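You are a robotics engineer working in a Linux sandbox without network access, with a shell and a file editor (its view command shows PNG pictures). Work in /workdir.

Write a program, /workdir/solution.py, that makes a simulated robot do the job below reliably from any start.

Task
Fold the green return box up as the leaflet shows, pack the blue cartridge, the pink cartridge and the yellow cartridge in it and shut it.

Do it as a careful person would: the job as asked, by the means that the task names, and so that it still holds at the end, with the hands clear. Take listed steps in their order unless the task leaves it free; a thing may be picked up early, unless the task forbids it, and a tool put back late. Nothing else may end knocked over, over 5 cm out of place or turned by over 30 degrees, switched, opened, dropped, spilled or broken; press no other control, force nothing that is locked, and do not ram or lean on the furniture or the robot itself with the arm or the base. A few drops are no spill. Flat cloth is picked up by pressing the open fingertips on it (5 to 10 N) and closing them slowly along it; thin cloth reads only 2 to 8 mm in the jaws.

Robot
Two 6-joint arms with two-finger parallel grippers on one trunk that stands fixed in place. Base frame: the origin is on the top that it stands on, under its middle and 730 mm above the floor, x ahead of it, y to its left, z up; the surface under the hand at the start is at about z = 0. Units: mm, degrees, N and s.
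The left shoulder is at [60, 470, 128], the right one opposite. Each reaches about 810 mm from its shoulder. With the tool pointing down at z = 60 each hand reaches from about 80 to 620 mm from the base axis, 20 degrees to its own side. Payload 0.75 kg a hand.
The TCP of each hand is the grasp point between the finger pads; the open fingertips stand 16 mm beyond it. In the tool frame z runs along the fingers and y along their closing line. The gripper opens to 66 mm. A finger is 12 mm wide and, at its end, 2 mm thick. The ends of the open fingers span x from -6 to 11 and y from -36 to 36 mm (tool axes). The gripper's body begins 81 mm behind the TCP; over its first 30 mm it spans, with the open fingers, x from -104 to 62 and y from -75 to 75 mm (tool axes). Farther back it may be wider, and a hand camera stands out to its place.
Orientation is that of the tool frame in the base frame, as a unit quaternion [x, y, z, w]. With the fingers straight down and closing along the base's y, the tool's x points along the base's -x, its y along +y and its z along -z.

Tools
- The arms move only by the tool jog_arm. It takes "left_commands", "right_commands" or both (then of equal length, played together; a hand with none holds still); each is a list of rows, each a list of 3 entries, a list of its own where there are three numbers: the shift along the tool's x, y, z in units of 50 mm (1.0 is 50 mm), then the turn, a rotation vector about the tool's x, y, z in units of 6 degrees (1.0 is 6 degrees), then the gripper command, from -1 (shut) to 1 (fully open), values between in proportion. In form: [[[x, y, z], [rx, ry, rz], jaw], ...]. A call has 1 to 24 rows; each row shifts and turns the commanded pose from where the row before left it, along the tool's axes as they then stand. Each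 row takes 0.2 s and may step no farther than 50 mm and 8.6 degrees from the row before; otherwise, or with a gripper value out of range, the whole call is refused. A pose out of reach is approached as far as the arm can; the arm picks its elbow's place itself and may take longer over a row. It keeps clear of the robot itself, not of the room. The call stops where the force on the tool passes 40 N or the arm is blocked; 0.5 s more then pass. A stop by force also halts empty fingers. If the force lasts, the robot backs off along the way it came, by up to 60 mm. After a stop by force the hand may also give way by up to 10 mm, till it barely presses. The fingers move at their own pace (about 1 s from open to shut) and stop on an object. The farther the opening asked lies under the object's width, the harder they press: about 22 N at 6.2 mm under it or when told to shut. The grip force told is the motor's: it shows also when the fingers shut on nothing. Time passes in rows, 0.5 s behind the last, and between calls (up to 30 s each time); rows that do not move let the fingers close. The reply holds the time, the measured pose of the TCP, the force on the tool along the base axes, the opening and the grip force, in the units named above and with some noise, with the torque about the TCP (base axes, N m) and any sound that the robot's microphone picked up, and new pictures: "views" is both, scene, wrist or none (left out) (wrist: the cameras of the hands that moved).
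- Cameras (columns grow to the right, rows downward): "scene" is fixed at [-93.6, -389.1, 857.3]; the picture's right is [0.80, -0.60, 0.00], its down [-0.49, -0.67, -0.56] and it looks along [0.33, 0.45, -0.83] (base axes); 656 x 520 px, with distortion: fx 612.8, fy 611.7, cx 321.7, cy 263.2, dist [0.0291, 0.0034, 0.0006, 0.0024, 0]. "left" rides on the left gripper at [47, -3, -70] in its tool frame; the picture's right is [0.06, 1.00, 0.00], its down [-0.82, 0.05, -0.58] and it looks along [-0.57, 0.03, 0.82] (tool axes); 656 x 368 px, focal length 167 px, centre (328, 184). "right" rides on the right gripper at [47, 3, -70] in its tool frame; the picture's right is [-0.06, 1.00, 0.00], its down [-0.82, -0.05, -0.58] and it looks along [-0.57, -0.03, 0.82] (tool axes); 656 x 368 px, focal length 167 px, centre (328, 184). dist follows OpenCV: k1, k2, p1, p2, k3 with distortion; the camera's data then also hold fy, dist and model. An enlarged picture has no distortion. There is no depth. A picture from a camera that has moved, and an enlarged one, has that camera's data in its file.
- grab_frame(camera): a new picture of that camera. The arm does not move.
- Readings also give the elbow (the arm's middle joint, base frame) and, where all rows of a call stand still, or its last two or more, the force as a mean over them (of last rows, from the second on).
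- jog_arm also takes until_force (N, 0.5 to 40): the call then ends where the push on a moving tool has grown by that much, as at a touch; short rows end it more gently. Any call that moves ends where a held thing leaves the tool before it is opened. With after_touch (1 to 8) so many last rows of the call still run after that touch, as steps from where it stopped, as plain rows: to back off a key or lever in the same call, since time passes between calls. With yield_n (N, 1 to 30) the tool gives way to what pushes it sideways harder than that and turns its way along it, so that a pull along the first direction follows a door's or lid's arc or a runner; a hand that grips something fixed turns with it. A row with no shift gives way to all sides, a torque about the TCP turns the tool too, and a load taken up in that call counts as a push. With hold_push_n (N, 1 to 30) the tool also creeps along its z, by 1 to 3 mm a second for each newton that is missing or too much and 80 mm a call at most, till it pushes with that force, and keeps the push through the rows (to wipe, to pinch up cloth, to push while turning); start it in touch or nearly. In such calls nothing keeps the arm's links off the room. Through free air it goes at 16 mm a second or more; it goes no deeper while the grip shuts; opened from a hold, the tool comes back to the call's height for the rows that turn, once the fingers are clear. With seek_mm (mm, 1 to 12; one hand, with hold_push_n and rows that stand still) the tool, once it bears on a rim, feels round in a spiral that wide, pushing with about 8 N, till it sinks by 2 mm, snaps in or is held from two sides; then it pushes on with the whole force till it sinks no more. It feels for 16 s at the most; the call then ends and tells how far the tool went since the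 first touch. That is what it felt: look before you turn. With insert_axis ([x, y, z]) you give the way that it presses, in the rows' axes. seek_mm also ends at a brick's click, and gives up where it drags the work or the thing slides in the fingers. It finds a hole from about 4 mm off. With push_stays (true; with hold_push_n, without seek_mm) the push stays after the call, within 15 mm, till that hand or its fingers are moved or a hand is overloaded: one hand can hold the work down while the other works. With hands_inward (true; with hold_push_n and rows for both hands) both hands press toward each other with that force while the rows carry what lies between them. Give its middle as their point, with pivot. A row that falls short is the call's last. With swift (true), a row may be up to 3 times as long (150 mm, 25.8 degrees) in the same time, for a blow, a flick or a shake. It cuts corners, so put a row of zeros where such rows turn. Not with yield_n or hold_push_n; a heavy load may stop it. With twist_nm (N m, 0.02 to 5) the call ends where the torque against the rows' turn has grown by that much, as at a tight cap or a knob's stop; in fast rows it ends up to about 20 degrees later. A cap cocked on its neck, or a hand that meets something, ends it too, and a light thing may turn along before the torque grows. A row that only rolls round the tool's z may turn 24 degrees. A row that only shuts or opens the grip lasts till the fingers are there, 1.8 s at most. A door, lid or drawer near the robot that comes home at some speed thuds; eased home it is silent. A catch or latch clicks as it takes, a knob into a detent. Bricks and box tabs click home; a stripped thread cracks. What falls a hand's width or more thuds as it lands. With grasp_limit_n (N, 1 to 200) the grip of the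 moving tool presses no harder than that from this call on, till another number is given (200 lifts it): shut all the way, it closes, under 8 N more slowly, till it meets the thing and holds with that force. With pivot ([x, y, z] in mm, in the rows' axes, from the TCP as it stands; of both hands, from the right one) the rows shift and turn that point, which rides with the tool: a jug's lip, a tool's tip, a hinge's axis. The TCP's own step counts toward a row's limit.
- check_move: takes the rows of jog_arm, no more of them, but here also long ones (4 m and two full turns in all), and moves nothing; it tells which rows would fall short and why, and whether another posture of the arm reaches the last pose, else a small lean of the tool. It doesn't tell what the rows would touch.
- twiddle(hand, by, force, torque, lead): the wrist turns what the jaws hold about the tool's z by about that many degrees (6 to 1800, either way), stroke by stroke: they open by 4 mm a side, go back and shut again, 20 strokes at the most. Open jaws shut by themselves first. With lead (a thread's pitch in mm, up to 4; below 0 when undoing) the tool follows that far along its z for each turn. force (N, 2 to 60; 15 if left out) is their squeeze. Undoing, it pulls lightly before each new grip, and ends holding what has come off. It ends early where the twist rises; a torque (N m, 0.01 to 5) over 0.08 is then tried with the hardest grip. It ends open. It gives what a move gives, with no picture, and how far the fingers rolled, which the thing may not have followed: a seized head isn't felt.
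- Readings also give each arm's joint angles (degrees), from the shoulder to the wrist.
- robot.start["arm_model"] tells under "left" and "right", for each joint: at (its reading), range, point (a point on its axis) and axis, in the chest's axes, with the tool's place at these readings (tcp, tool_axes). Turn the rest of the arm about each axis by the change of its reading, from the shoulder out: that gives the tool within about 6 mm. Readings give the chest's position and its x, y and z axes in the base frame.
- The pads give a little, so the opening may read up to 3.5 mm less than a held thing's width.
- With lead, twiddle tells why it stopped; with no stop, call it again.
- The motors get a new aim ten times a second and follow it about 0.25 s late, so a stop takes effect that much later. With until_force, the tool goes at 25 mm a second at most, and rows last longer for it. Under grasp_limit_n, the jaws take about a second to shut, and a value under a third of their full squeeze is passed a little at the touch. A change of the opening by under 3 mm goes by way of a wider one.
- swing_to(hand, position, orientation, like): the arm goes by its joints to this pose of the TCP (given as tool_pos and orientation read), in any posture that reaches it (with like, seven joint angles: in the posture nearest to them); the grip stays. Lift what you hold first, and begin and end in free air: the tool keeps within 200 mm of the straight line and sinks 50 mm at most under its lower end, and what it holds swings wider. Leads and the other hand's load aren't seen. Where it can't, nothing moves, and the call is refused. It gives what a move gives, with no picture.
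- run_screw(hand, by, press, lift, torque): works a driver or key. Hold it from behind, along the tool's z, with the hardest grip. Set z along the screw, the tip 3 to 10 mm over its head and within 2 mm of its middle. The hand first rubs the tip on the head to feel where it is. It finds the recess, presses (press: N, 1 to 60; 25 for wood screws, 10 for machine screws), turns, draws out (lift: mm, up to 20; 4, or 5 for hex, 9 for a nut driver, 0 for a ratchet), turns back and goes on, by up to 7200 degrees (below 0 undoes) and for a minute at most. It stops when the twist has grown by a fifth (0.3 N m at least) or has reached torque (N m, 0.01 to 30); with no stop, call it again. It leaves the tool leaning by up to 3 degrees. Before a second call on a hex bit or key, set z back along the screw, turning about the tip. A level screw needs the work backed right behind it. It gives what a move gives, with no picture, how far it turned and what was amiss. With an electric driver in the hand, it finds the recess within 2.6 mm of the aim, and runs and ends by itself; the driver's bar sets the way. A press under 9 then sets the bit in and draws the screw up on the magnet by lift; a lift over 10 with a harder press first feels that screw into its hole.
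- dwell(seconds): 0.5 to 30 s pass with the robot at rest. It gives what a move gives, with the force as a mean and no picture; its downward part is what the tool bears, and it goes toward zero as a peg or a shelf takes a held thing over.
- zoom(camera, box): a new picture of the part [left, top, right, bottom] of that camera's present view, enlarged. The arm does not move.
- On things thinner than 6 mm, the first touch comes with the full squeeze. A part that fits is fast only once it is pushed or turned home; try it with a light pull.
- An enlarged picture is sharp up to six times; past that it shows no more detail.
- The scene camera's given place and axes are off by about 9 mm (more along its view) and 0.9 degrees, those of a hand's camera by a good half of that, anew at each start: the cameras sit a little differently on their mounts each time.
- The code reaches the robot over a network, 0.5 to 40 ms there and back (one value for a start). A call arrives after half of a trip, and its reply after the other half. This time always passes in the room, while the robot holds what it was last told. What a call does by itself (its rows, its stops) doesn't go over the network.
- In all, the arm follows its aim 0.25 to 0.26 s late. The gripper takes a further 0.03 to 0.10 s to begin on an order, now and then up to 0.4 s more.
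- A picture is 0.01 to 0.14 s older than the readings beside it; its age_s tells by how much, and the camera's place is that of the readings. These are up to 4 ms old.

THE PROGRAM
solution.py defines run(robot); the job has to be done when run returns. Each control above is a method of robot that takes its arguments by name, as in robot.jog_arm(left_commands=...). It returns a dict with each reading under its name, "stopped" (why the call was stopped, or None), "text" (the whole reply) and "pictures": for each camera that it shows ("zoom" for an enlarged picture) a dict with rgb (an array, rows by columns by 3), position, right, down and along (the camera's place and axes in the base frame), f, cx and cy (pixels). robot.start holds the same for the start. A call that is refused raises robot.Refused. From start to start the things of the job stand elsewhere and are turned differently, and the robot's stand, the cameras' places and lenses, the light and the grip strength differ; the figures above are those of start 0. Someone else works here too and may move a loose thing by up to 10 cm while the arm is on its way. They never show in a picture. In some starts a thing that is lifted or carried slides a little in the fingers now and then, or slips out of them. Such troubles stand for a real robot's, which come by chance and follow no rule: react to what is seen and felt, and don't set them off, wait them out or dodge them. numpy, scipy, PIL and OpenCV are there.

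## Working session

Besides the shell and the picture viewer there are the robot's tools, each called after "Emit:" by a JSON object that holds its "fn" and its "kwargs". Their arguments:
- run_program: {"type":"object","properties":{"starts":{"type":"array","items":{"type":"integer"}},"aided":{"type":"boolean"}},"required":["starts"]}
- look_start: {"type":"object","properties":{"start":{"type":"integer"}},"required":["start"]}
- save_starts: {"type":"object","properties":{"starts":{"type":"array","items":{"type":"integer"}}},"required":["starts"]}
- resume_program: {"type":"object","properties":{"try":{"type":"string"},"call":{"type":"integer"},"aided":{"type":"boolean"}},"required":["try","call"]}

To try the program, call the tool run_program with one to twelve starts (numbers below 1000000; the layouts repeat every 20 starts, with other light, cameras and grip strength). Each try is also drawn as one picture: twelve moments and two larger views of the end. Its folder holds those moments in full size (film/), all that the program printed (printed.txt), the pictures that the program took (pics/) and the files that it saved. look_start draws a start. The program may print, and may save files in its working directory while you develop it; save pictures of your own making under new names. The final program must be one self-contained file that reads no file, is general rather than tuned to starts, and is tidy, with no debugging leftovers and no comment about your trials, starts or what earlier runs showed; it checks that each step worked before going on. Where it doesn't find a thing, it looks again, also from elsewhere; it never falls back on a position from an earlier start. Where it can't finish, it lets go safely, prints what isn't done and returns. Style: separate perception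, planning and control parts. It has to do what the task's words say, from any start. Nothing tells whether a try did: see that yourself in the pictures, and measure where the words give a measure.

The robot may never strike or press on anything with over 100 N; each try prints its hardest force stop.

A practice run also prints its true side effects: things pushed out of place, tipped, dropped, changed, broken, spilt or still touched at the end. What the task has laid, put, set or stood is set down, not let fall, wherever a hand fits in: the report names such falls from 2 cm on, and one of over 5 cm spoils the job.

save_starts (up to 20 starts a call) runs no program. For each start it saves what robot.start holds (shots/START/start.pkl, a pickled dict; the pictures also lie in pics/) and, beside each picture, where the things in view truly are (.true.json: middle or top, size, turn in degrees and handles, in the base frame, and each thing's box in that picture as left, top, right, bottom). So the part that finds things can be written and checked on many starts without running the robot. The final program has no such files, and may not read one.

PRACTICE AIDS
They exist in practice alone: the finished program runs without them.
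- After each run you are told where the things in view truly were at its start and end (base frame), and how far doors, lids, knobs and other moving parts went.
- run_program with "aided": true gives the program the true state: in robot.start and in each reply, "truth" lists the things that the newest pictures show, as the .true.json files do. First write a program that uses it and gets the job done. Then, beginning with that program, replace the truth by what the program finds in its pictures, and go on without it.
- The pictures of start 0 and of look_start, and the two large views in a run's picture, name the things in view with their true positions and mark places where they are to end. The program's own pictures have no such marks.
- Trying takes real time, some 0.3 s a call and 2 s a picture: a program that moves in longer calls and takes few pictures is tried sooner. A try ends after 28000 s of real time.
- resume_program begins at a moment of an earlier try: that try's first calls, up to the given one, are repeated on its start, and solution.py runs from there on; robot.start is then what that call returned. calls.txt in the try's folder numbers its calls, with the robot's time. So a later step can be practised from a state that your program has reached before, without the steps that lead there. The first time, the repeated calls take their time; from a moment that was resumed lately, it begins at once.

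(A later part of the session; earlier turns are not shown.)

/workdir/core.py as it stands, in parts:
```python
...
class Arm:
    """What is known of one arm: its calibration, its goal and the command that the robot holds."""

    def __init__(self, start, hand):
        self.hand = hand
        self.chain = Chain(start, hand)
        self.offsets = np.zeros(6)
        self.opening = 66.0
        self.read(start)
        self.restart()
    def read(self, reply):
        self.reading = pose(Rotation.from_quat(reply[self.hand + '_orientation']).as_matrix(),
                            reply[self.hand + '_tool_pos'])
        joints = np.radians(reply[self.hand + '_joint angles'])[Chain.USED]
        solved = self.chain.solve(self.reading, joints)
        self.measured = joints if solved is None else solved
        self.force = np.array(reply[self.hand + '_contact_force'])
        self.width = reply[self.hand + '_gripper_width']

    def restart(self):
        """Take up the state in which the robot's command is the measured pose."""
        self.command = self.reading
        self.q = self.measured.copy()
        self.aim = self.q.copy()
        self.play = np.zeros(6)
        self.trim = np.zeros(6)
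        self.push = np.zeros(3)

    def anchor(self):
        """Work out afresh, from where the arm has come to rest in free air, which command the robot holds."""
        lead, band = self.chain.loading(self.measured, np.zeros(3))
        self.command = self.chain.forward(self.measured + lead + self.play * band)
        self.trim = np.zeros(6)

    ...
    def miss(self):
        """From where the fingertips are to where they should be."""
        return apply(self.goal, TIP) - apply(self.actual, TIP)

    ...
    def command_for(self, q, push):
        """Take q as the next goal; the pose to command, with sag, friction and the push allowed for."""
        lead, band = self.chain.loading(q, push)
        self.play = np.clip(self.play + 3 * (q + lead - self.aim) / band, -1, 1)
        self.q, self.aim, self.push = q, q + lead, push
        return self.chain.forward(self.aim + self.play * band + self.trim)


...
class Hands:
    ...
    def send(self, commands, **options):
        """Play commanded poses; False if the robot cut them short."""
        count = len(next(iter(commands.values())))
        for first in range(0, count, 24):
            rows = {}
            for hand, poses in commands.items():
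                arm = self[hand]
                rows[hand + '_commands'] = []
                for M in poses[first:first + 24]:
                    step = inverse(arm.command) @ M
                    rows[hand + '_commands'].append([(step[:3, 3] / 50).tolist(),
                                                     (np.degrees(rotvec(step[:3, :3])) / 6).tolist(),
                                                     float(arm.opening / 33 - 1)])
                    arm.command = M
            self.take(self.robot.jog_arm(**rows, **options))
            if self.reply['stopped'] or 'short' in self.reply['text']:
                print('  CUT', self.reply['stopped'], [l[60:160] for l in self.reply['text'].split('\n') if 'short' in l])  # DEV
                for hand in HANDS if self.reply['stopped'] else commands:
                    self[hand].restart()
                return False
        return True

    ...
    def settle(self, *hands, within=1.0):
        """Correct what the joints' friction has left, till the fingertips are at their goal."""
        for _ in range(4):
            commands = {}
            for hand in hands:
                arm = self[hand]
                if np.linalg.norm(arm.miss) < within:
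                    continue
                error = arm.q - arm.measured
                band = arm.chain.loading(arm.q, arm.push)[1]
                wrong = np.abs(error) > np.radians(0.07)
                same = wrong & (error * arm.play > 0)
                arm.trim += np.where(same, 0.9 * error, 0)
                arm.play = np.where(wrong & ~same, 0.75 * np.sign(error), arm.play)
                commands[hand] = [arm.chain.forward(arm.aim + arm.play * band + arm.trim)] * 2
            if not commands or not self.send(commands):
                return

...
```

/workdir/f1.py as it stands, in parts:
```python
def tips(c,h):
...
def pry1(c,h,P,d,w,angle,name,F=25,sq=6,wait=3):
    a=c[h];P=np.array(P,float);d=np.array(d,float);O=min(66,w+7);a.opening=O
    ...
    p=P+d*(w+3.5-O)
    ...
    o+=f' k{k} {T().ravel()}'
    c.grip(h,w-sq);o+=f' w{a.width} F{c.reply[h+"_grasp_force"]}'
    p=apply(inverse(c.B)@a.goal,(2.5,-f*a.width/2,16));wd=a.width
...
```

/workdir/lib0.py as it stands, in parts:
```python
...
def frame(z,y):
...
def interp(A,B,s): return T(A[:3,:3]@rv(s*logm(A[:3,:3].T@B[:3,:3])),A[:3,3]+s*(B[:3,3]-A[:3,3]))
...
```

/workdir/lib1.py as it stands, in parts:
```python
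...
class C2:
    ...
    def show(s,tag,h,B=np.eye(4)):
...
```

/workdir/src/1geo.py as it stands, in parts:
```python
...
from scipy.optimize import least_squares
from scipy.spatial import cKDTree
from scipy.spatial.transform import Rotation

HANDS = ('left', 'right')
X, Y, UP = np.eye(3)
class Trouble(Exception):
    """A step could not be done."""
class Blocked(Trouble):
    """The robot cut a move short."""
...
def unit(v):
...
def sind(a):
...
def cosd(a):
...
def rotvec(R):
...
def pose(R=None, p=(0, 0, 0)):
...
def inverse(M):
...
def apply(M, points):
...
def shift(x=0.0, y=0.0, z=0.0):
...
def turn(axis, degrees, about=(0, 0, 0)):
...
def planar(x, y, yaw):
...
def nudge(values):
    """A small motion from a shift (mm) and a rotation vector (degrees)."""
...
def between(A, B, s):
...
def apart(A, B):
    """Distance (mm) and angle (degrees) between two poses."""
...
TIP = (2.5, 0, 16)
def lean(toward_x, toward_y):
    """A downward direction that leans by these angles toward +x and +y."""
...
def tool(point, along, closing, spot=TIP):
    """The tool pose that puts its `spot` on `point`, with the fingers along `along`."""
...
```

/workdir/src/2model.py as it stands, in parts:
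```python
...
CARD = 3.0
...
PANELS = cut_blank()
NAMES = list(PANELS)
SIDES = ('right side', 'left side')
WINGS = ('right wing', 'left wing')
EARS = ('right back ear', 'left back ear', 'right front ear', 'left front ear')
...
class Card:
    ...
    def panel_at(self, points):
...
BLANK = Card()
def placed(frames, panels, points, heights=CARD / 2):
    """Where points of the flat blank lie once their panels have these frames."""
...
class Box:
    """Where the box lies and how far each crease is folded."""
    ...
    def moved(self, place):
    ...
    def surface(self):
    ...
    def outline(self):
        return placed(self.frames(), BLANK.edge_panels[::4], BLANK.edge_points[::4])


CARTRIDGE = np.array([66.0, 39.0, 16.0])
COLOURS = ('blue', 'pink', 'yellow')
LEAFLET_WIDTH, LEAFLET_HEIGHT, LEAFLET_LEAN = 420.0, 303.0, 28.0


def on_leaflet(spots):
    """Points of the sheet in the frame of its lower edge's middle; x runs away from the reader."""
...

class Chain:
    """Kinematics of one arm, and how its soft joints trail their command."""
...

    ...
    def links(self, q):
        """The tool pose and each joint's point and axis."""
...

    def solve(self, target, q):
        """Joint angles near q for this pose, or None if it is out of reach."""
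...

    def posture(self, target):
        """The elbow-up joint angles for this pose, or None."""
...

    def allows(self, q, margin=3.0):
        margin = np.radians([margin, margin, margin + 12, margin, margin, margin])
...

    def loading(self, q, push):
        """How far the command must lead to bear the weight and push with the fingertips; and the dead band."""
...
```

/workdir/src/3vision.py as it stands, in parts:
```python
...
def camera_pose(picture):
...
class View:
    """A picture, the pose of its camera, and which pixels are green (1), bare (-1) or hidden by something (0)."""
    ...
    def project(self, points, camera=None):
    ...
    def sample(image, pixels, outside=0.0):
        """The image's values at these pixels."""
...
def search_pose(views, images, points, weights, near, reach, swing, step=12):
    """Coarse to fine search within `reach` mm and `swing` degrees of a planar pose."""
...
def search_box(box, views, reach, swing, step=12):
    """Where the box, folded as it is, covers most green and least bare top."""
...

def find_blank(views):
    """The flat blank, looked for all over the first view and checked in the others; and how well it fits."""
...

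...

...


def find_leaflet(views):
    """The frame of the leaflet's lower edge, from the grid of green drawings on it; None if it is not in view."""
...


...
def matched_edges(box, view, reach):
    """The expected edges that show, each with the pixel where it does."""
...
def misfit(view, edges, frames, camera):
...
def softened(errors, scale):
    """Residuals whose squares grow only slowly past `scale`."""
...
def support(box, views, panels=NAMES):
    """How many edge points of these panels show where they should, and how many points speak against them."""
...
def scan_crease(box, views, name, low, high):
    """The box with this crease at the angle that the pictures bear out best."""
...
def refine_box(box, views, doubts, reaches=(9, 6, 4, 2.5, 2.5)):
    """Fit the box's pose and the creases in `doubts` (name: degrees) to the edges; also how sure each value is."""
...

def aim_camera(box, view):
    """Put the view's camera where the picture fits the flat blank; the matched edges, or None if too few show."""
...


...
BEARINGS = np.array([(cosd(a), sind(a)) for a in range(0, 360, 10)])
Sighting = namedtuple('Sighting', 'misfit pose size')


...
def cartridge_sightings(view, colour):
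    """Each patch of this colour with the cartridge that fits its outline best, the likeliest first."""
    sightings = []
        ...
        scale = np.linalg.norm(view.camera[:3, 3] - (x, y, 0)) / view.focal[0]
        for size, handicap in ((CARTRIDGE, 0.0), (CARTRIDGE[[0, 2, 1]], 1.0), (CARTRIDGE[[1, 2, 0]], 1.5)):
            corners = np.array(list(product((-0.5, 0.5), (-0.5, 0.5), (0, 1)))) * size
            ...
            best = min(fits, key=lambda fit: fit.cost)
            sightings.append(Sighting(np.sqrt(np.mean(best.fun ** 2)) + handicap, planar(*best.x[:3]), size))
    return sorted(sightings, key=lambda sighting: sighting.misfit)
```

View /workdir/v/a.png

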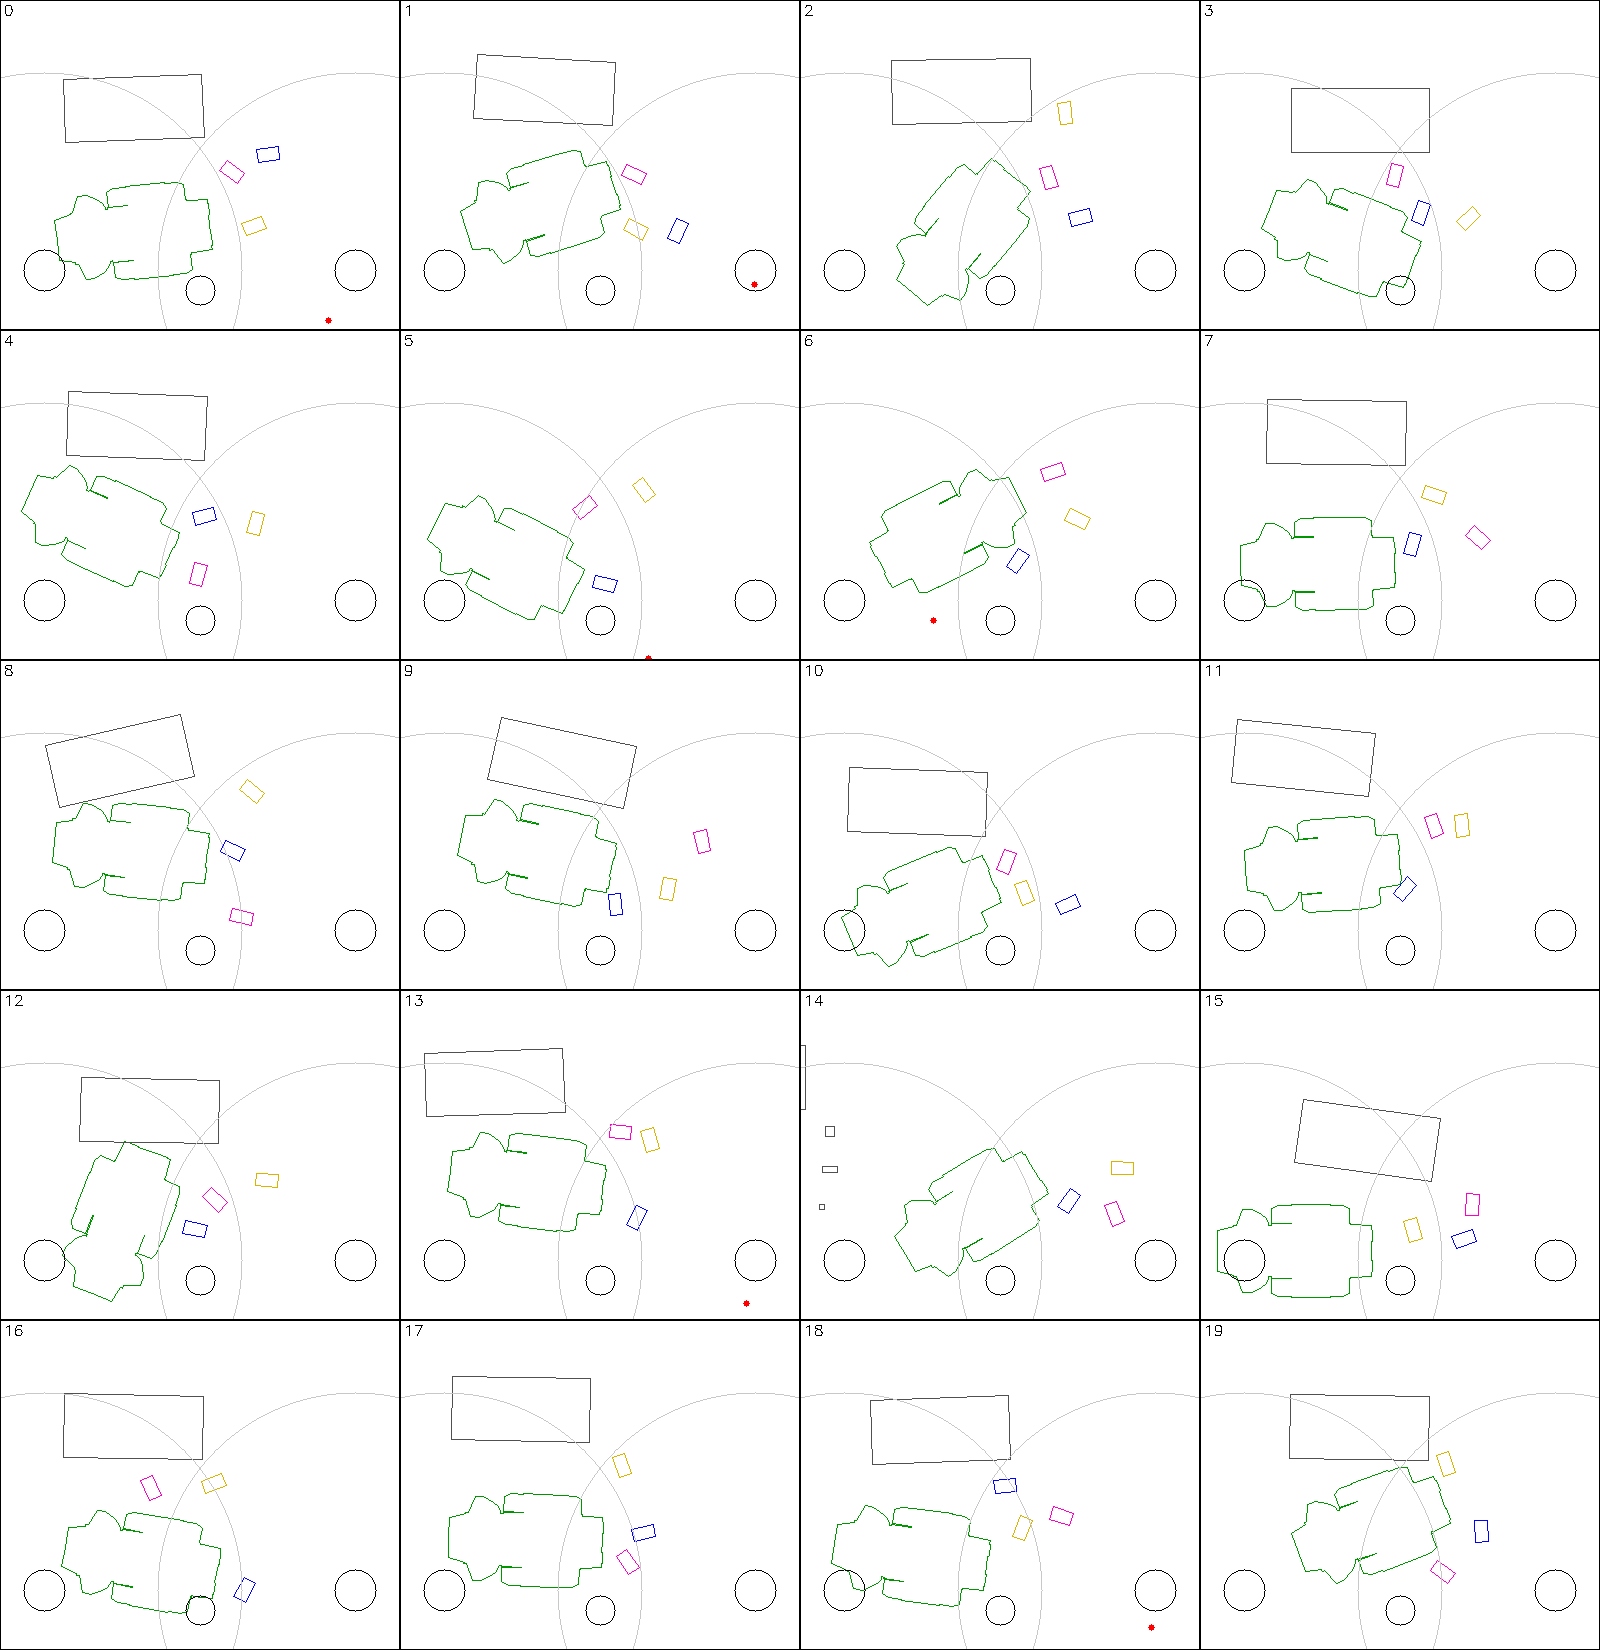

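```bash
cd /workdir && python - <<'E'
s=open('src/1geo.py').read()
s=s.replace("from scipy.spatial import cKDTree\n","from scipy.spatial.distance import cdist\n")
s+='''def spheres(points, radii):
    points = np.reshape(points, (-1, 3))
    return np.column_stack([points, np.broadcast_to(radii, len(points))])


def gap(these, those):
    """The least distance between two sets of spheres."""
    return (cdist(these[:, :3], those[:, :3]) - these[:, 3:] - those[:, 3]).min(initial=1000.0)


'''
open('src/1geo.py','w').write(s)

s=open('src/2model.py').read()
s=s.replace('''        return placed(self.frames(), BLANK.edge_panels[::4], BLANK.edge_points[::4])
''','''        return placed(self.frames(), BLANK.edge_panels[::4], BLANK.edge_points[::4])

    def spheres(self):
        return spheres(np.r_[self.surface(), self.outline()], 2)
''')
s=s.replace('''LEAFLET_WIDTH, LEAFLET_HEIGHT, LEAFLET_LEAN = 420.0, 303.0, 28.0
''','''LEAFLET_LEAN = 28.0


class Cartridge(namedtuple('Cartridge', 'pose size')):
    """A cartridge: the frame under its middle, with x along it, and its size as it lies."""

    def spheres(self):
        grid = product((-0.38, -0.13, 0.13, 0.38), (-0.3, 0.3), (0.25, 0.75))
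        return spheres(apply(self.pose, np.array(list(grid)) * self.size), 10)
''')
s=s.replace('''class Chain:''','''class Room:
    """What is known of the things on the top."""
    MAST = spheres([(0, 0, z) for z in range(20, 620, 20)], [46] * 3 + [24] * 27)
    FEET = spheres([(60, y, z) for y in (-470, 470) for z in (0, 60, 120)], [80, 65, 60] * 2)
    SHEET = np.r_[on_leaflet(list(product(range(-210, 211, 21), range(0, 304, 20)))),
                  list(product(range(30, 200, 32), range(-210, 211, 30), [0]))]

    def __init__(self):
        self.box = None
        self.leaflet = None
        self.cartridges = {}

    def sheet(self):
        return spheres(np.empty((0, 3)) if self.leaflet is None else apply(self.leaflet, self.SHEET), 5)

    def furniture(self):
        return np.r_[self.MAST, self.FEET, self.sheet()]

    def loose(self, but=None):
        return np.concatenate([np.empty((0, 4))] + [cartridge.spheres() for colour, cartridge in
                                                    self.cartridges.items() if colour != but])

    def everything(self):
        return np.r_[self.furniture(), self.loose(), self.box.spheres()]

    def packed(self, colour):
        x, y, _ = apply(inverse(self.box.pose), self.cartridges[colour].pose[:3, 3])
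        return self.box['front'] > 70 and abs(x) < 70 and abs(y) < 50


CAMERAS = np.array([(50, 0, -75, 20), (-80, 0, -122, 34), (-45, 0, -125, 25)], float)
PALM = np.array([(0, 58, -92, 30), (0, -58, -92, 30), (0, 0, -95, 34), (0, 0, -145, 40), (0, 0, -200, 48)], float)


def hand_spheres(M, opening):
    """A gripper as spheres: its two cameras first, then its palm and its fingers."""
    fingers = [(2, side * (opening / 2 + out), z, radius) for side in (1, -1)
               for out, z, radius in ((8, -55, 24), (5, -20, 14), (2, 8, 8))]
    parts = np.r_[CAMERAS, PALM, fingers]
    return spheres(apply(M, parts[:, :3]), parts[:, 3])


class Chain:''')
s=s.replace('''    def solve(self, target, q):''','''    def spheres(self, q, opening):
        """The hand and the forearm."""
        M, points, _ = self.links(q)
        return np.r_[hand_spheres(M, opening), spheres(np.linspace(points[2], points[4], 7), 36)]

    def solve(self, target, q):''')
s=s.replace('''    def allows(self''','''    def along(self, poses, q=None):
        """Joint angles for one pose after the other, or None."""
        path = [self.posture(poses[0]) if q is None else q]
        for target in poses:
            path.append(None if path[-1] is None else self.solve(target, path[-1]))
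            if not self.allows(path[-1]):
                return None
        return path[1:]

    def allows(self''')
open('src/2model.py','w').write(s)

s=open('src/3vision.py').read()
i=s.index("def find_blank");j=s.index("def find_leaflet")
s=s[:i]+'''def search_blank(view, near, reach, swing, step):
    """Where the flat blank covers green and has bare top around it."""
    around = (BLANK.edge_points + 14 * BLANK.edge_normals)[::4]
    around = np.insert(around[BLANK.panel_at(around) < 0], 2, 0, axis=1)
    inside = Box(np.eye(4)).surface()[::3]
    weights = np.r_[np.ones(len(inside)), -np.ones(len(around))].astype(np.float32)
    return search_pose([view], [view.kind], np.r_[inside, around], weights, near, reach, swing, step)


def find_blank(views):
    """The flat blank, looked for all over the first view and checked in the others; None if it is not there."""
    guesses = [search_blank(views[0], planar(220, 150, yaw), 260, 24, 16)[0] for yaw in range(0, 360, 45)]
    best = Box(max(guesses, key=lambda guess: sum(search_blank(view, guess, 48, 8, 8)[1] for view in views)))
    return best if (views[0].sample(views[0].kind, views[0].project(best.surface())) > 0).mean() > 0.3 else None


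'''+s[j:]
i=s.index("def aim_camera");j=s.index("HUES = ")
s=s[:i]+'''def fit_camera(box, view):
    """The edges of the flat blank in a view whose camera is known only roughly; None if too few show."""
    start = box.pose @ inverse(search_blank(view, box.pose, 64, 16, 8)[0]) @ view.camera
    frames, values = box.frames(), np.zeros(6)
    for reach in (12, 9, 6, 4, 3, 2, 2):
        view.camera = start @ nudge(values)
        edges = matched_edges(box, view, reach)
        values = least_squares(lambda v: np.r_[softened(misfit(view, edges, frames, start @ nudge(v)), reach / 3),
                                               v / (12, 12, 12, 3, 3, 3)], values, max_nfev=6).x
    view.camera = start @ nudge(values)
    found, missing = support(box, [view])
    return matched_edges(box, view, 2) if found > 70 and found > 1.3 * missing else None


Shot = namedtuple('Shot', 'batch camera view edges')
SPREADS = {'scene': [8, 8, 8, 0.7, 0.7, 0.7],
           **dict.fromkeys(HANDS, [1.2, 1.2, 1.2, 1.5, 1.5, 2.5, 6, 6, 6, 0.6, 0.6, 0.6])}


def calibrate(places, shots):
    """From batches of pictures of the flat blank: its place in each batch, the errors of the cameras and of the
    arms' readings, and how ill each picture fits. A shot's camera is a function of those errors."""
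    spread = np.r_[np.concatenate(list(SPREADS.values())), 0.4, [30, 30, 10] * len(places)]

    def unpack(scaled):
        *errors, fringe, moves = np.split(scaled * spread, np.cumsum([*map(len, SPREADS.values()), 1]))
        return [place @ planar(*move) for place, move in zip(places, moves.reshape(-1, 3))], \\
            dict(zip(SPREADS, errors)), fringe

    def misfits(scaled):
        found, errors, fringe = unpack(scaled)
        return [misfit(shot.view, shot.edges, np.repeat([found[shot.batch]], len(NAMES), 0), shot.camera(errors)) +
                fringe for shot in shots]

    scaled = np.zeros(len(spread))
    for scale in (20, 3, 1):
        scaled = least_squares(lambda v: np.r_[softened(np.concatenate(misfits(v)), scale) / 3, v], scaled,
                               max_nfev=12).x
    return *unpack(scaled)[:2], [np.mean(np.abs(values)) for values in misfits(scaled)]


'''+s[j:]
s=s.replace("Sighting = namedtuple('Sighting', 'misfit pose size')\n","")
s=s.replace("the cartridge that fits its outline best, the likeliest first.","the cartridge that fits its outline best: (misfit in mm, cartridge).")
s=s.replace("((CARTRIDGE, 0.0), (CARTRIDGE[[0, 2, 1]], 1.0), (CARTRIDGE[[1, 2, 0]], 1.5))","((CARTRIDGE, 0.0), (CARTRIDGE[[0, 2, 1]], 1.5))")
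s=s.replace("""sightings.append(Sighting(np.sqrt(np.mean(best.fun ** 2)) + handicap, planar(*best.x[:3]), size))
    return sorted(sightings, key=lambda sighting: sighting.misfit)
""","""sightings.append((np.sqrt(np.mean(best.fun ** 2)) + handicap, Cartridge(planar(*best.x[:3]), size)))
    return sightings


class Eyes:
    \"\"\"Takes the pictures and keeps what is known of the room up to date.\"\"\"

    def __init__(self, robot, arms, room):
        self.robot, self.arms, self.room = robot, arms, room
        self.errors = {name: np.zeros(len(spread)) for name, spread in SPREADS.items()}
        self.places, self.shots = [], []

    def camera_of(self, picture, arm=None):
        \"\"\"Where the camera of this picture was, as a function of the errors.\"\"\"
        given = camera_pose(picture)
        if arm is None:
            there = shift(*given[:3, 3])
            return lambda errors: there @ nudge(errors['scene']) @ inverse(there) @ given
        joints, mount = arm.measured, inverse(arm.reading) @ given
        return lambda errors: arm.chain.forward(joints + np.radians(errors[arm.hand][:6])) @ mount @ \\
            nudge(errors[arm.hand][6:])

    def view_of(self, picture, arm=None):
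        return View(picture, self.camera_of(picture, arm)(self.errors))

    def picture(self, arm=None, around=None):
        \"\"\"A new picture of a hand's camera or of the scene's, the latter enlarged around the points given.\"\"\"
        if around is not None:
            whole = self.view_of(self.robot.start['pictures']['scene'])
            pixels = whole.project(around)
            middle, half = (pixels.max(0) + pixels.min(0)) / 2, np.maximum(np.ptp(pixels, axis=0) / 2 + 25, 60)
            low, high = np.maximum(middle - half, 0), np.minimum(middle + half, whole.kind.shape[::-1])
            if np.all(high - low > 60):
                return self.robot.zoom(camera='scene', box=np.r_[low, high].astype(int).tolist())['pictures']['zoom']
        name = 'scene' if arm is None else arm.hand
        return self.robot.grab_frame(camera=name)['pictures'][name]

    def view(self, arm=None, around=None):
        return self.view_of(self.picture(arm, around), arm)

    def find_all(self, views):
        \"\"\"Look for the blank, the leaflet and the cartridges; the scene's view comes first.\"\"\"
        self.room.box = self.room.box or find_blank(views)
        leaflet = find_leaflet(views)
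        self.room.leaflet = self.room.leaflet if leaflet is None else leaflet
        for colour in COLOURS:
            self.find_cartridge(colour, views[:1], 7) or self.find_cartridge(colour, views[1:], 5)

    def find_cartridge(self, colour, views, tolerance):
        \"\"\"Whether the cartridge shows with an outline that is off by no more than `tolerance` mm.\"\"\"
        sightings = [sighting for view in views for sighting in cartridge_sightings(view, colour)]
        error, cartridge = min(sightings, key=lambda sighting: sighting[0], default=(np.inf, None))
        if error < tolerance:
            self.room.cartridges[colour] = cartridge
        note_cartridge(self, colour, views, error, cartridge)  # DEV
        return error < tolerance

    def begin_batch(self):
        self.places.append(self.room.box.pose)

    def shoot(self, arm=None):
        \"\"\"Add a picture of the flat blank to the batch; whether it could be used.\"\"\"
        picture = self.picture(arm, None if arm else self.room.box.outline())
        view = self.view_of(picture, arm)
        edges = fit_camera(self.room.box, view)
        if edges is not None:
            self.shots.append(Shot(len(self.places) - 1, self.camera_of(picture, arm), view, edges))
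        note_shot(self, arm, picture, edges)  # DEV
        return edges is not None

    def end_batch(self):
        \"\"\"Calibrate on all the pictures that agree; whether the batch was sound. An unsound one is dropped.\"\"\"
        batch = len(self.places) - 1
        misfits = calibrate(self.places, self.shots)[2]
        good = [shot for shot, error in zip(self.shots, misfits) if error < 1.6]
        sound = sum(shot.batch == batch for shot in good) >= max(6, 0.75 * sum(s.batch == batch for s in self.shots))
        self.shots = [shot for shot in good if sound or shot.batch != batch]
        if sound:
            self.places, self.errors, _ = calibrate(self.places, self.shots)
            self.room.box = Box(self.places[-1])
            for arm in self.arms:
                arm.offsets = np.radians(self.errors[arm.hand][:6])
        note_calibration(self, misfits, sound)  # DEV
        return sound

    def look(self, arms, ranges=None):
        \"\"\"Fit the box to new pictures, with the creases in `ranges` (name: lowest and highest angle) unknown.\"\"\"
        ranges = ranges or {}
        views = [self.view(around=self.room.box.outline())] + [self.view(arm) for arm in arms]
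        box, fits = fit_box(self.room.box, views, ranges)
        if not fits:
            views[0] = self.view()
            box, fits = fit_box(search_box(self.room.box, views, 144, 42)[0], views, ranges)
        note_look(self, views, ranges, box, fits)  # DEV
        if not fits:
            raise Trouble('the box does not show as expected')
        self.room.box = box
        return views


""")
s=s.replace("def fit_camera(",'''def fit_box(box, views, ranges):
    """The box as the views show it, and whether it fits them."""
    if ranges:
        box, _ = refine_box(box, views, {}, (9, 5))
    for name, (low, high) in ranges.items():
        box = scan_crease(box, views, name, low, high)
    box, _ = refine_box(box, views, {name: 5.0 if name in ranges else 2.0 for name in NAMES
                                     if name in ranges or box[name]})
    found, missing = support(box, views)
    return box, found > 60 and found > 0.7 * missing


def fit_camera(''')
open('src/3vision.py','w').write(s)
E
cat > src/4plan.py <<'E'
# ---------------------------------------------------------------- planning

# A stroke is what one hand ('front' or 'rear', the lid's side) is about to do: its opening, and its main poses in
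# the box's frame, the first of them in free air, as a function of which way round (+1, -1) the gripper is held.
Stroke = namedtuple('Stroke', 'role opening poses flips', defaults=[(1, -1)])
FRONT_HINGE, BACK_HINGE = PANELS['front'].hinge, PANELS['back'].hinge
WALL, LID, RIM = PANELS['front'].width, PANELS['lid'].width, 61.0


def prying(name, flip, spot, angle, opening):
    """The jaws span a flat panel, with the inner fingertip on `spot` and the outer one raised by `angle`."""
    out = PANELS[name].out
    return tool(spot, out * sind(angle) - UP * cosd(angle), flip * out, (2.5, -flip * opening / 2, 16))


def pry_spot(name):
    return PANELS[name].hinge * (1, 1, 0) - 3 * PANELS[name].out


def pry_stroke(name):
    opening = min(66, PANELS[name].width + 8.5)
    return Stroke('front' if name == 'inner' else 'rear', opening, lambda flip: [
        prying(name, flip, pry_spot(name) + UP * z, angle, opening) for z, angle in ((70, 0), (3, 0), (3, 40))])


def hold_stroke(role, x, y):
    """Two fingertips hold the card down."""
    side = 1 if role == 'front' else -1
    return Stroke(role, 50, lambda flip: [tool((x, y, z), lean(0, 35 * side), -side * X, (11, 0, 16))
                                          for z in (100, CARD)], (1,))


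def pin_stroke(role, y, height, tilt):
    """The shut fingers hold the card down, leaning out of the other hand's way."""
    return Stroke(role, 0, lambda flip: [tool((0, y, z), lean(0, tilt), flip * Y)
                                         for z in (max(120, height + 60), height)])


def folding(name, flip, first, angle, out=0.0, up=0.0):
    """The outer finger bears on a panel that stood at `first` degrees and has been brought to `angle`."""
    panel, tilt = PANELS[name], 25 if name == 'flap' else 15
    bite = min(13, panel.width * sind(first) - 2)
    radial, normal = panel.out * cosd(angle) + UP * sind(angle), UP * cosd(angle) - panel.out * sind(angle)
    if angle < 90 - tilt:
        point, spot = radial * (panel.width - 2) - 1.5 * normal, (2.5, 16 * flip, 16 - bite)
    else:
        point, spot = radial * (panel.width - 2 - bite) - 2 * normal, (2.5, 15 * flip, 16)
    return tool(panel.hinge + point + panel.out * out + UP * up, -UP * cosd(tilt) - panel.out * sind(tilt),
                flip * panel.out, spot)


def fold_stroke(name, first=19.0):
    return Stroke('rear', 30, lambda flip: [folding(name, flip, first, first, 13, 75),
                                            folding(name, flip, first, first, 13), folding(name, flip, first, 140)])


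def fold_holder(name):
    x = -20 * PANELS[name].out[0]
    return hold_stroke('front', x, -40 if name in SIDES else 128 if name in WINGS else 135)


def ear_pinch(name, flip, side_angle, angle, height=44.0):
    """The fingers reach over an ear's upper edge."""
    ear, out = PANELS[name], PANELS[PANELS[name].parent].out
    upward, inward = out * cosd(side_angle) + UP * sind(side_angle), UP * cosd(side_angle) - out * sind(side_angle)
    radial = ear.out * cosd(angle) + inward * sind(angle)
    return tool(ear.hinge + upward * height + 40 * radial, -upward, flip * np.cross(radial, upward))


def ear_stroke(name, side_angle=88.0, first=-15.0):
    return Stroke('rear' if 'back' in name else 'front', 34, lambda flip: [
        ear_pinch(name, flip, side_angle, first, 100),
        *(ear_pinch(name, flip, side_angle, angle) for angle in np.linspace(first, 165, 5))])


def ear_holder(name):
    return hold_stroke('front', 0, -110) if 'back' in name else hold_stroke('rear', 0, 120)


def forward(angle):
    """The direction of a panel of the front wall that stands at this angle, and its inner face's normal."""
    return np.array([0, -cosd(angle), sind(angle)]), np.array([0, sind(angle), cosd(angle)])


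def on_front(angle, radius, outside=0.0):
    radial, normal = forward(angle)
    return FRONT_HINGE + radial * radius - normal * outside


def front_edge(wall, inner):
    """The free edge of the inner wall."""
    return on_front(wall, WALL) + PANELS['top'].width * forward(wall + inner / 4)[0] + \
        PANELS['inner'].width * forward(wall + inner)[0] - 1.5 * forward(wall + inner)[1]


def scooping(flip, point, tilt, opening):
    """The fingers come from the front, leaning by `tilt`, with the lower (outer) fingertip on `point`."""
    return tool(point, lean(0, tilt), flip * Y, (2.5, -flip * opening / 2, 16))


def braking(flip, wall, angle):
    """The fingers pinch the inner wall's crease and point back along `angle`."""
    radial, normal = forward(angle)
    return tool(on_front(wall, WALL + 0.3), -radial, flip * normal)


def brake_entry(inner):
    radial, normal = forward(45)
    return front_edge(0, inner) - 10 * radial - 4 * normal


def brake_stroke(inner=19.0):
    return Stroke('front', 40, lambda flip: [
        scooping(flip, brake_entry(inner) + (0, -25, 70), 45, 40), scooping(flip, brake_entry(inner) - 25 * Y, 45, 40),
        braking(flip, 20, 60), braking(flip, 8, 112)])


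def cupping(flip, angle, height, radius=45.0):
    """One fingertip backs the upright front wall while the other turns the inner wall over; also the opening."""
    outer = np.array([0, -63, height])
    span = np.array([0, -55 + radius * sind(angle) - 1.5 * cosd(angle), RIM + radius * cosd(angle) + 1.5 * sind(angle)]) \
        - outer
    opening = min(66, np.linalg.norm(span))
    return tool(outer, np.cross(span, X), flip * span, (2.5, -flip * opening / 2, 16)), opening


CUP = Stroke('front', 44, lambda flip: [
    scooping(flip, (0, -175, 110), 30, 44), scooping(flip, (0, -175, 30), 56, 44), scooping(flip, (0, -150, 14), 56, 44),
    cupping(flip, 105, 35, 42)[0], scooping(flip, (0, -63, 8), 0, 28)])
LOCK = Stroke('front', 0, lambda flip: [tool((0, -56, z), -UP, flip * X) for z in (110, RIM)])
FLOOR_PIN = pin_stroke('rear', 38, CARD, -40)
RIM_PIN = pin_stroke('front', -51, RIM, 55)


def backward(angle):
    """The direction of a panel of the lid's chain that stands at this angle, and its outer face's normal."""
    return np.array([0, cosd(angle), sind(angle)]), np.array([0, sind(angle), -cosd(angle)])


def on_lid(back, lid, radius=LID):
    return BACK_HINGE + WALL * backward(back)[0] + radius * backward(back + lid)[0]


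def flap_pinch(flip, flap, back, radius=32.0):
    """The fingers reach over the flap's edge while the lid is lifted by it."""
    radial, normal = backward(min(114, 0.9 * back + flap))
    return tool(on_lid(back, 0.15 * back) + radial * radius, -radial, flip * normal)


def lift_stroke(flap=67.0):
    return Stroke('rear', 26, lambda flip: [flap_pinch(flip, flap, 0, 90), flap_pinch(flip, flap, 0),
                                            flap_pinch(flip, flap, 52)])


def lid_pushing(flip, back, lid, out=0.0, up=0.0):
    """The shut fingers push the lid from behind: with their flank on its end while it is low, then with their tips."""
    slope = back + lid
    along, normal = lean(0, -np.interp(slope, (120, 180), (48, 30))), backward(slope)[1]
    if slope < 62:
        return tool(on_lid(back, lid) + 1.5 * normal + (0, out, up), along, flip * Y, (2.5, 7 * flip, 1))
    return tool(on_lid(back, lid, 75) + 2 * normal + (0, out, up), along, flip * Y)


def push_stroke(back=20.0, lid=-2.0):
    return Stroke('rear', 0, lambda flip: [lid_pushing(flip, back, lid, 36, 60), lid_pushing(flip, back, lid, 34, -4),
                                           lid_pushing(flip, 90, 18), lid_pushing(flip, 90, 90)])


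def tucked_flap(lid):
    """The flap's angle at which its edge hangs just inside the front wall."""
    return 180 - lid - np.degrees(np.arcsin((on_lid(90, lid)[1] + 46) / PANELS['flap'].width))


def tucking(flip, lid, flap, out=0.0, below=10.0):
    """A fingertip leads the flap's edge, staying above the front wall."""
    _, y, z = on_lid(90, lid) + PANELS['flap'].width * backward(90 + lid + flap)[0]
    height = max(RIM + 1.5, z - below)
    return tool((0, y - 2 - out + 0.35 * max(0, z - height) - 0.4 * max(0, lid - 69), height), lean(0, 45), flip * Y)


STROKES = {
    'sides': [make(name) for name in SIDES for make in (pry_stroke, fold_stroke, fold_holder)],
    'ears': [make(name) for name in EARS for make in (ear_stroke, ear_holder)],
    'roll': [pry_stroke('inner'), FLOOR_PIN, brake_stroke(), CUP, LOCK],
    'lid': [make(name) for name in ('flap', *WINGS) for make in (pry_stroke, fold_stroke, fold_holder)] +
           [RIM_PIN, lift_stroke(), push_stroke()],
}


def stroke_spheres(place, stroke):
    return np.concatenate([hand_spheres(place @ M, stroke.opening) for flip in stroke.flips for M in stroke.poses(flip)])


def clearance(arm, poses, opening, obstacles):
    """How clear of the obstacles the arm keeps at these poses (very negative if out of reach), and its joints."""
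    path = arm.chain.along(poses)
    if path is None:
        return -1000.0, None
    return gap(np.concatenate([arm.chain.spheres(q, opening) for q in path]), obstacles), path


def choose_grip(arm, options, opening, room, other):
    """Of the options (key: poses), the key whose poses are in reach and best clear of everything."""
    def merit(key):
        clear, path = clearance(arm, options[key], opening, room.furniture())
        if path is None:
            return clear
        hands = np.array([hand_spheres(M, opening) for M in options[key]])
        cameras = hands[:, :len(CAMERAS)].reshape(-1, 4)
        return min(clear, 20) + 0.5 * min(gap(cameras, room.box.spheres()), 10) + \
            0.5 * min(gap(hands.reshape(-1, 4), other.spheres()), 15) - 1.2 * np.abs(np.array(path)[:, 5]).max()

    merits = {key: merit(key) for key in options}
    best = max(merits, key=merits.get)
    if merits[best] < -500:
        raise Trouble(f'the {arm.hand} arm cannot reach there')
    return best


def room_at(place, strokes, roles, room, enough=20.0):
    """The least clearance that the box and the strokes have with the box at this place, `enough` at most."""
    furniture = room.furniture()
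    least = min(enough, gap(room.box.moved(place).spheres(), np.r_[room.sheet(), room.MAST]) + 8)
    for stroke in strokes:
        best = -1000.0
        for flip in stroke.flips:
            if best < least:
                poses = [place @ M for M in stroke.poses(flip)]
                best = max(best, clearance(roles[stroke.role], poses, stroke.opening, furniture)[0])
        least = min(least, best)
        if least < -30:
            break
    return least


def choose_stage(wished, strokes, roles, room):
    """The place for the box, as near the one wished as may be, that gives the strokes room."""
    offsets = sorted(product(range(-90, 46, 15), range(-120, 121, 30), (0, -12, 12)),
                     key=lambda offset: np.linalg.norm(np.multiply(offset, (1, 0.6, 3))))
    best = (-np.inf, wished)
    for x, y, yaw in offsets:
        place = shift(x, y) @ wished @ turn(UP, yaw)
        cost = 0.04 * np.linalg.norm((x, 0.6 * y, 3 * yaw))
        if 20 - cost <= best[0]:
            break
        best = max(best, (room_at(place, strokes, roles, room) - cost, place), key=lambda option: option[0])
    return best[1]


def slide_path(room, goal):
    """Places that take the box to the goal without pushing it against the leaflet."""
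    def path(back):
        via = shift(-back) @ room.box.pose
        count = int(max(apart(via, goal)[0] / 20, apart(via, goal)[1] / 5)) + 2
        return [room.box.pose] + [between(via, goal, s) for s in np.linspace(0, 1, count)]

    return max((path(back) for back in (0, 20, 40, 60)), key=lambda places: min(
        12, *(gap(room.box.moved(place).spheres(), room.sheet()) for place in places[2:])))


def sliding(flip, place, height, tilt=0.0):
    """Both fingertips stand on the floor."""
    return place @ tool((0, 0, height), lean(tilt, 0), flip * X)


def plan_route(arm, goal, opening, obstacles):
    """Joint angles by which the arm gets to the joint angles `goal` through free air."""
    chain, start = arm.chain, arm.q + arm.offsets

    def room_for(q):
        parts = chain.spheres(q, opening)
        if arm.load:
            parts = np.r_[parts, spheres(apply(chain.forward(q), [(-18, 0, 10), (22, 0, 10)]), 22)]
        return min(gap(parts, obstacles), (parts[:, 2] - parts[:, 3]).min() + 5)

    def detours(q):
        M = chain.forward(q)
        targets = [shift(z=50) @ M, shift(z=120) @ M, M @ shift(z=-70), shift(z=100) @ M @ shift(z=-70),
                   tool((*M[:2, 3], 260), -UP, M[:3, 1])]
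        return [[]] + [path for path in (chain.along([target], q) for target in targets) if path]

    def length(route):
        return np.abs(np.diff(route, axis=0)[:, :5]).sum()

    def least_room(route):
        return min(room_for(q) for a, b in zip(route, route[1:])
                   for q in np.linspace(a, b, int(np.abs((b - a) / (1, 1, 1, 2, 2, 3)).max() / 0.03) + 2))

    needed = min(18, room_for(start) - 2, room_for(goal) - 2)
    routes = sorted(([start, *first, *last, goal] for first, last in product(detours(start), detours(goal))), key=length)
    routes += [[start, *first, arm.home(), *last, goal] for first, last in product(detours(start)[:3], detours(goal)[:3])]
    best = (-np.inf, None)
    for route in routes:
        best = max(best, (least_room(route), route), key=lambda option: option[0])
        if best[0] >= needed:
            break
    if best[0] < min(needed, 4) - 4:
        raise Trouble(f'the {arm.hand} arm finds no free way')
    return best[1][1:]


VIEWS = [(10, 0, 0, 270, 0), (25, 0, 90, 280, 60), (25, 0, -90, 280, -60), (15, 25, 45, 240, -80), (15, -25, -45, 240, 80),
         (40, 0, 0, 300, 0), (35, 25, -130, 260, 40), (35, -25, 130, 260, -40), (0, 0, -60, 200, -110)]


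def viewpoint(arm, target, view, obstacles):
    """A pose from which the hand's camera sees the target, or None. A view gives the tool's lean outward and
    sideways, its roll and the camera's distance."""
    outward, sideways, roll, distance = view[:4]
    radial = unit((target - arm.chain.shoulder) * (1, 1, 0))
    side = np.cross(UP, radial)
    for more in (0, 12, -12, 24, -24, 36):
        along = np.tan(np.radians(min(outward + more, 60))) * radial + np.tan(np.radians(sideways)) * side - UP
        M = tool(target, along, side * cosd(roll) + radial * sind(roll), (47 - 0.16 * distance, 0, distance - 70))
        if clearance(arm, [M], 66, obstacles)[0] > 35:
            return M
    return None


def grasping(flip, cartridge, height, tilt=0.0):
    """The jaws span the cartridge's width, with the fingertips this high over its underside."""
    return cartridge.pose @ turn(X, tilt, (0, 0, 8)) @ tool((0, 0, height), -UP, flip * Y)


def parking_places(room, colour, kept_free):
    """Where a cartridge is out of the way, the nearest first."""
    cartridge, obstacles = room.cartridges[colour], np.r_[room.furniture(), room.box.spheres(), kept_free]
    options = [cartridge._replace(pose=planar(x, y, yaw)) for x, y, yaw in
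               product((410, 450, 490, 0), range(-420, 421, 35), (0, 90))]
    options = [option for option in options if gap(option.spheres(), obstacles) > 25 and
               gap(option.spheres(), room.loose(but=colour)) > 35 and gap(option.spheres(), room.sheet()) > 45]
    return sorted(options, key=lambda option: apart(option.pose, cartridge.pose)[0] + 400 * (option.pose[0, 3] < 100))


E
cat > src/5hands.py <<'E'
# ---------------------------------------------------------------- control

class Arm:
    """What is known of one arm: its calibration, its goal and the command that the robot holds."""

    def __init__(self, start, hand):
        self.hand = hand
        self.chain = Chain(start, hand)
        self.offsets = np.zeros(6)
        self.opening = 66.0
        self.load = None
        self.read(start)
        self.restart()

    def read(self, reply):
        self.reading = pose(Rotation.from_quat(reply[self.hand + '_orientation']).as_matrix(),
                            reply[self.hand + '_tool_pos'])
        joints = np.radians(reply[self.hand + '_joint angles'])[Chain.USED]
        solved = self.chain.solve(self.reading, joints)
        self.measured = joints if solved is None else solved
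        self.width = reply[self.hand + '_gripper_width']
        self.squeeze = reply[self.hand + '_grasp_force']

    def restart(self):
        """Take up the state in which the robot's command is the measured pose."""
        self.command = self.reading
        self.q = self.measured.copy()
        self.aim = self.q.copy()
        self.play = np.zeros(6)
        self.trim = np.zeros(6)
        self.push = np.zeros(3)

    def anchor(self):
        """Work out afresh, from where the arm has come to rest in free air, which command the robot holds."""
        lead, band = self.chain.loading(self.measured, np.zeros(3))
        self.command = self.chain.forward(self.measured + lead + self.play * band)
        self.trim = np.zeros(6)

    @property
    def goal(self):
        return self.chain.forward(self.q + self.offsets)

    @property
    def actual(self):
        return self.chain.forward(self.measured + self.offsets)

    @property
    def miss(self):
        """From where the fingertips are to where they should be."""
        return apply(self.goal, TIP) - apply(self.actual, TIP)

    def tip_heights(self):
        return apply(self.actual, [(2.5, -self.width / 2, 16), (2.5, self.width / 2, 16)])[:, 2]

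    def spheres(self):
        return self.chain.spheres(self.measured + self.offsets, self.width)

    def home(self):
        """The joint angles at which the arm is out of the way."""
        side = np.sign(self.chain.shoulder[1])
        return self.chain.posture(tool((265, 410 * side, 230), -UP, Y))

    def joints_along(self, poses):
        path = self.chain.along(poses, self.q + self.offsets)
        if path is None:
            raise Trouble(f'the {self.hand} arm cannot reach there')
        return [q - self.offsets for q in path]

    def command_for(self, q, push):
        """Take q as the next goal; the pose to command, with sag, friction and the push allowed for."""
        lead, band = self.chain.loading(q, push)
        self.play = np.clip(self.play + 3 * (q + lead - self.aim) / band, -1, 1)
        self.q, self.aim, self.push = q, q + lead, push
        return self.chain.forward(self.aim + self.play * band + self.trim)


class Hands:
    """Moves the two arms. Poses and forces are given in the base frame."""

    def __init__(self, robot):
        self.robot = robot
        self.arms = [Arm(robot.start, hand) for hand in HANDS]
        self.clicks = 0

    def other(self, arm):
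        return self.arms[1 - self.arms.index(arm)]

    def take(self, reply):
        self.clicks += sum(line.count('click') for line in reply['text'].split('\n') if 'heard' in line)
        for arm in self.arms:
            arm.read(reply)

    def send(self, commands, **options):
        """Play commanded poses (arm: list)."""
        for first in range(0, len(next(iter(commands.values()))), 24):
            rows = {}
            for arm, poses in commands.items():
                poses = poses[first:first + 24]
                steps = [inverse(A) @ B for A, B in zip([arm.command] + poses, poses)]
                rows[arm.hand + '_commands'] = [
                    [(step[:3, 3] / 50).tolist(), (np.degrees(rotvec(step[:3, :3])) / 6).tolist(),
                     float(arm.opening / 33 - 1)] for step in steps]
            reply = self.robot.jog_arm(**rows, **options)
            for arm, poses in commands.items():
                arm.command = poses[first:first + 24][-1]
            self.take(reply)
            if reply['stopped'] or 'short' in reply['text']:
                for arm in self.arms if reply['stopped'] else commands:
                    arm.restart()
                raise Blocked(reply['stopped'] or 'a move fell short')

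    def follow(self, paths, push=None):
        """Play joint paths of equal length (arm: list) while each arm's push goes over to the one given."""
        steps = []
        for arm, path in paths.items():
            pushes = np.linspace(arm.push, (push or {}).get(arm, arm.push), len(path) + 1)[1:]
            poses = [arm.command] + [arm.command_for(q, force) for q, force in zip(path, pushes)]
            steps.append(list(zip(poses, poses[1:])))
        self.send(dict(zip(paths, self.divided(steps, 48, 8.3))))

    @staticmethod
    def divided(ways, step, angle, least=1):
        """Lists of legs (from, to), cut into equally many poses no farther apart than given."""
        poses = [[] for _ in ways]
        for legs in zip(*ways):
            parts = max(least, int(max(max(d / step, a / angle) for d, a in (apart(*leg) for leg in legs))) + 1)
            for sequence, (A, B) in zip(poses, legs):
                sequence += [between(A, B, (k + 1) / parts) for k in range(parts)]
        return poses

    def move(self, ways, step=20, angle=5, rows=1, push=None, free=False):
        """Move in straight lines through poses (arm: list); `free` says that nothing is touched on the way."""
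        legs = [list(zip([arm.goal] + way, way)) for arm, way in ways.items()]
        self.follow({arm: arm.joints_along(poses) for arm, poses in zip(ways, self.divided(legs, step, angle, rows))},
                    push)
        if free:
            for arm in ways:
                arm.trim += 0.35 * (arm.q - arm.measured)

    def swing(self, arm, route):
        """Go by the joints through free air."""
        pace, path = np.radians([4, 4, 5, 7, 7, 7.5]), [arm.q]
        for q in np.array(route) - arm.offsets:
            path += list(np.linspace(path[-1], q, int(np.abs((q - path[-1]) / pace).max()) + 3)[1:])
        self.follow({arm: path[1:]}, {arm: np.zeros(3)})
        if np.linalg.norm(arm.miss) > 6 or np.abs(arm.trim).max() > np.radians(1.2):
            arm.anchor()
            self.follow({arm: [arm.q] * 2})

    def settle(self, arm, within=1.0):
        """Correct what the joints' friction has left, till the fingertips are at their goal."""
        for _ in range(4):
            if np.linalg.norm(arm.miss) < within:
                return
            error = arm.q - arm.measured
            band = arm.chain.loading(arm.q, arm.push)[1]
            wrong = np.abs(error) > np.radians(0.07)
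            same = wrong & (error * arm.play > 0)
            arm.trim = arm.trim + np.where(same, 0.9 * error, 0)
            arm.play = np.where(wrong & ~same, 0.75 * np.sign(error), arm.play)
            self.send({arm: [arm.chain.forward(arm.aim + arm.play * band + arm.trim)] * 2})

    def press(self, arm, force, travel=12):
        """Push down with this force and go on till the fingertips bear on something; whether they do."""
        lowest = arm.goal[2, 3] - travel
        for _ in range(8):
            before = apply(arm.actual, TIP)
            self.follow({arm: [arm.q] * 3}, {arm: -force * UP})
            ahead = arm.miss[2]
            arm.q = arm.joints_along([shift(z=-ahead) @ arm.goal])[0]
            if abs(ahead) < 0.8 and np.linalg.norm(apply(arm.actual, TIP) - before) < 1.5:
                return True
            if arm.goal[2, 3] < lowest:
                break
        return False

    def rise(self, arm, height):
        """Stop pushing and lift the fingertips straight up to this height."""
        self.move({arm: [shift(z=4) @ arm.goal]}, rows=2, push={arm: np.zeros(3)})
        self.move({arm: [shift(z=max(0, height - apply(arm.goal, TIP)[2])) @ arm.goal]})

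    def grip(self, arm, opening, limit=200):
        arm.opening = opening
        self.send({arm: [arm.command] * 2}, grasp_limit_n=limit)

    def wait(self, seconds):
        self.take(self.robot.dwell(seconds=seconds))


E
```

```text
(no output)
```

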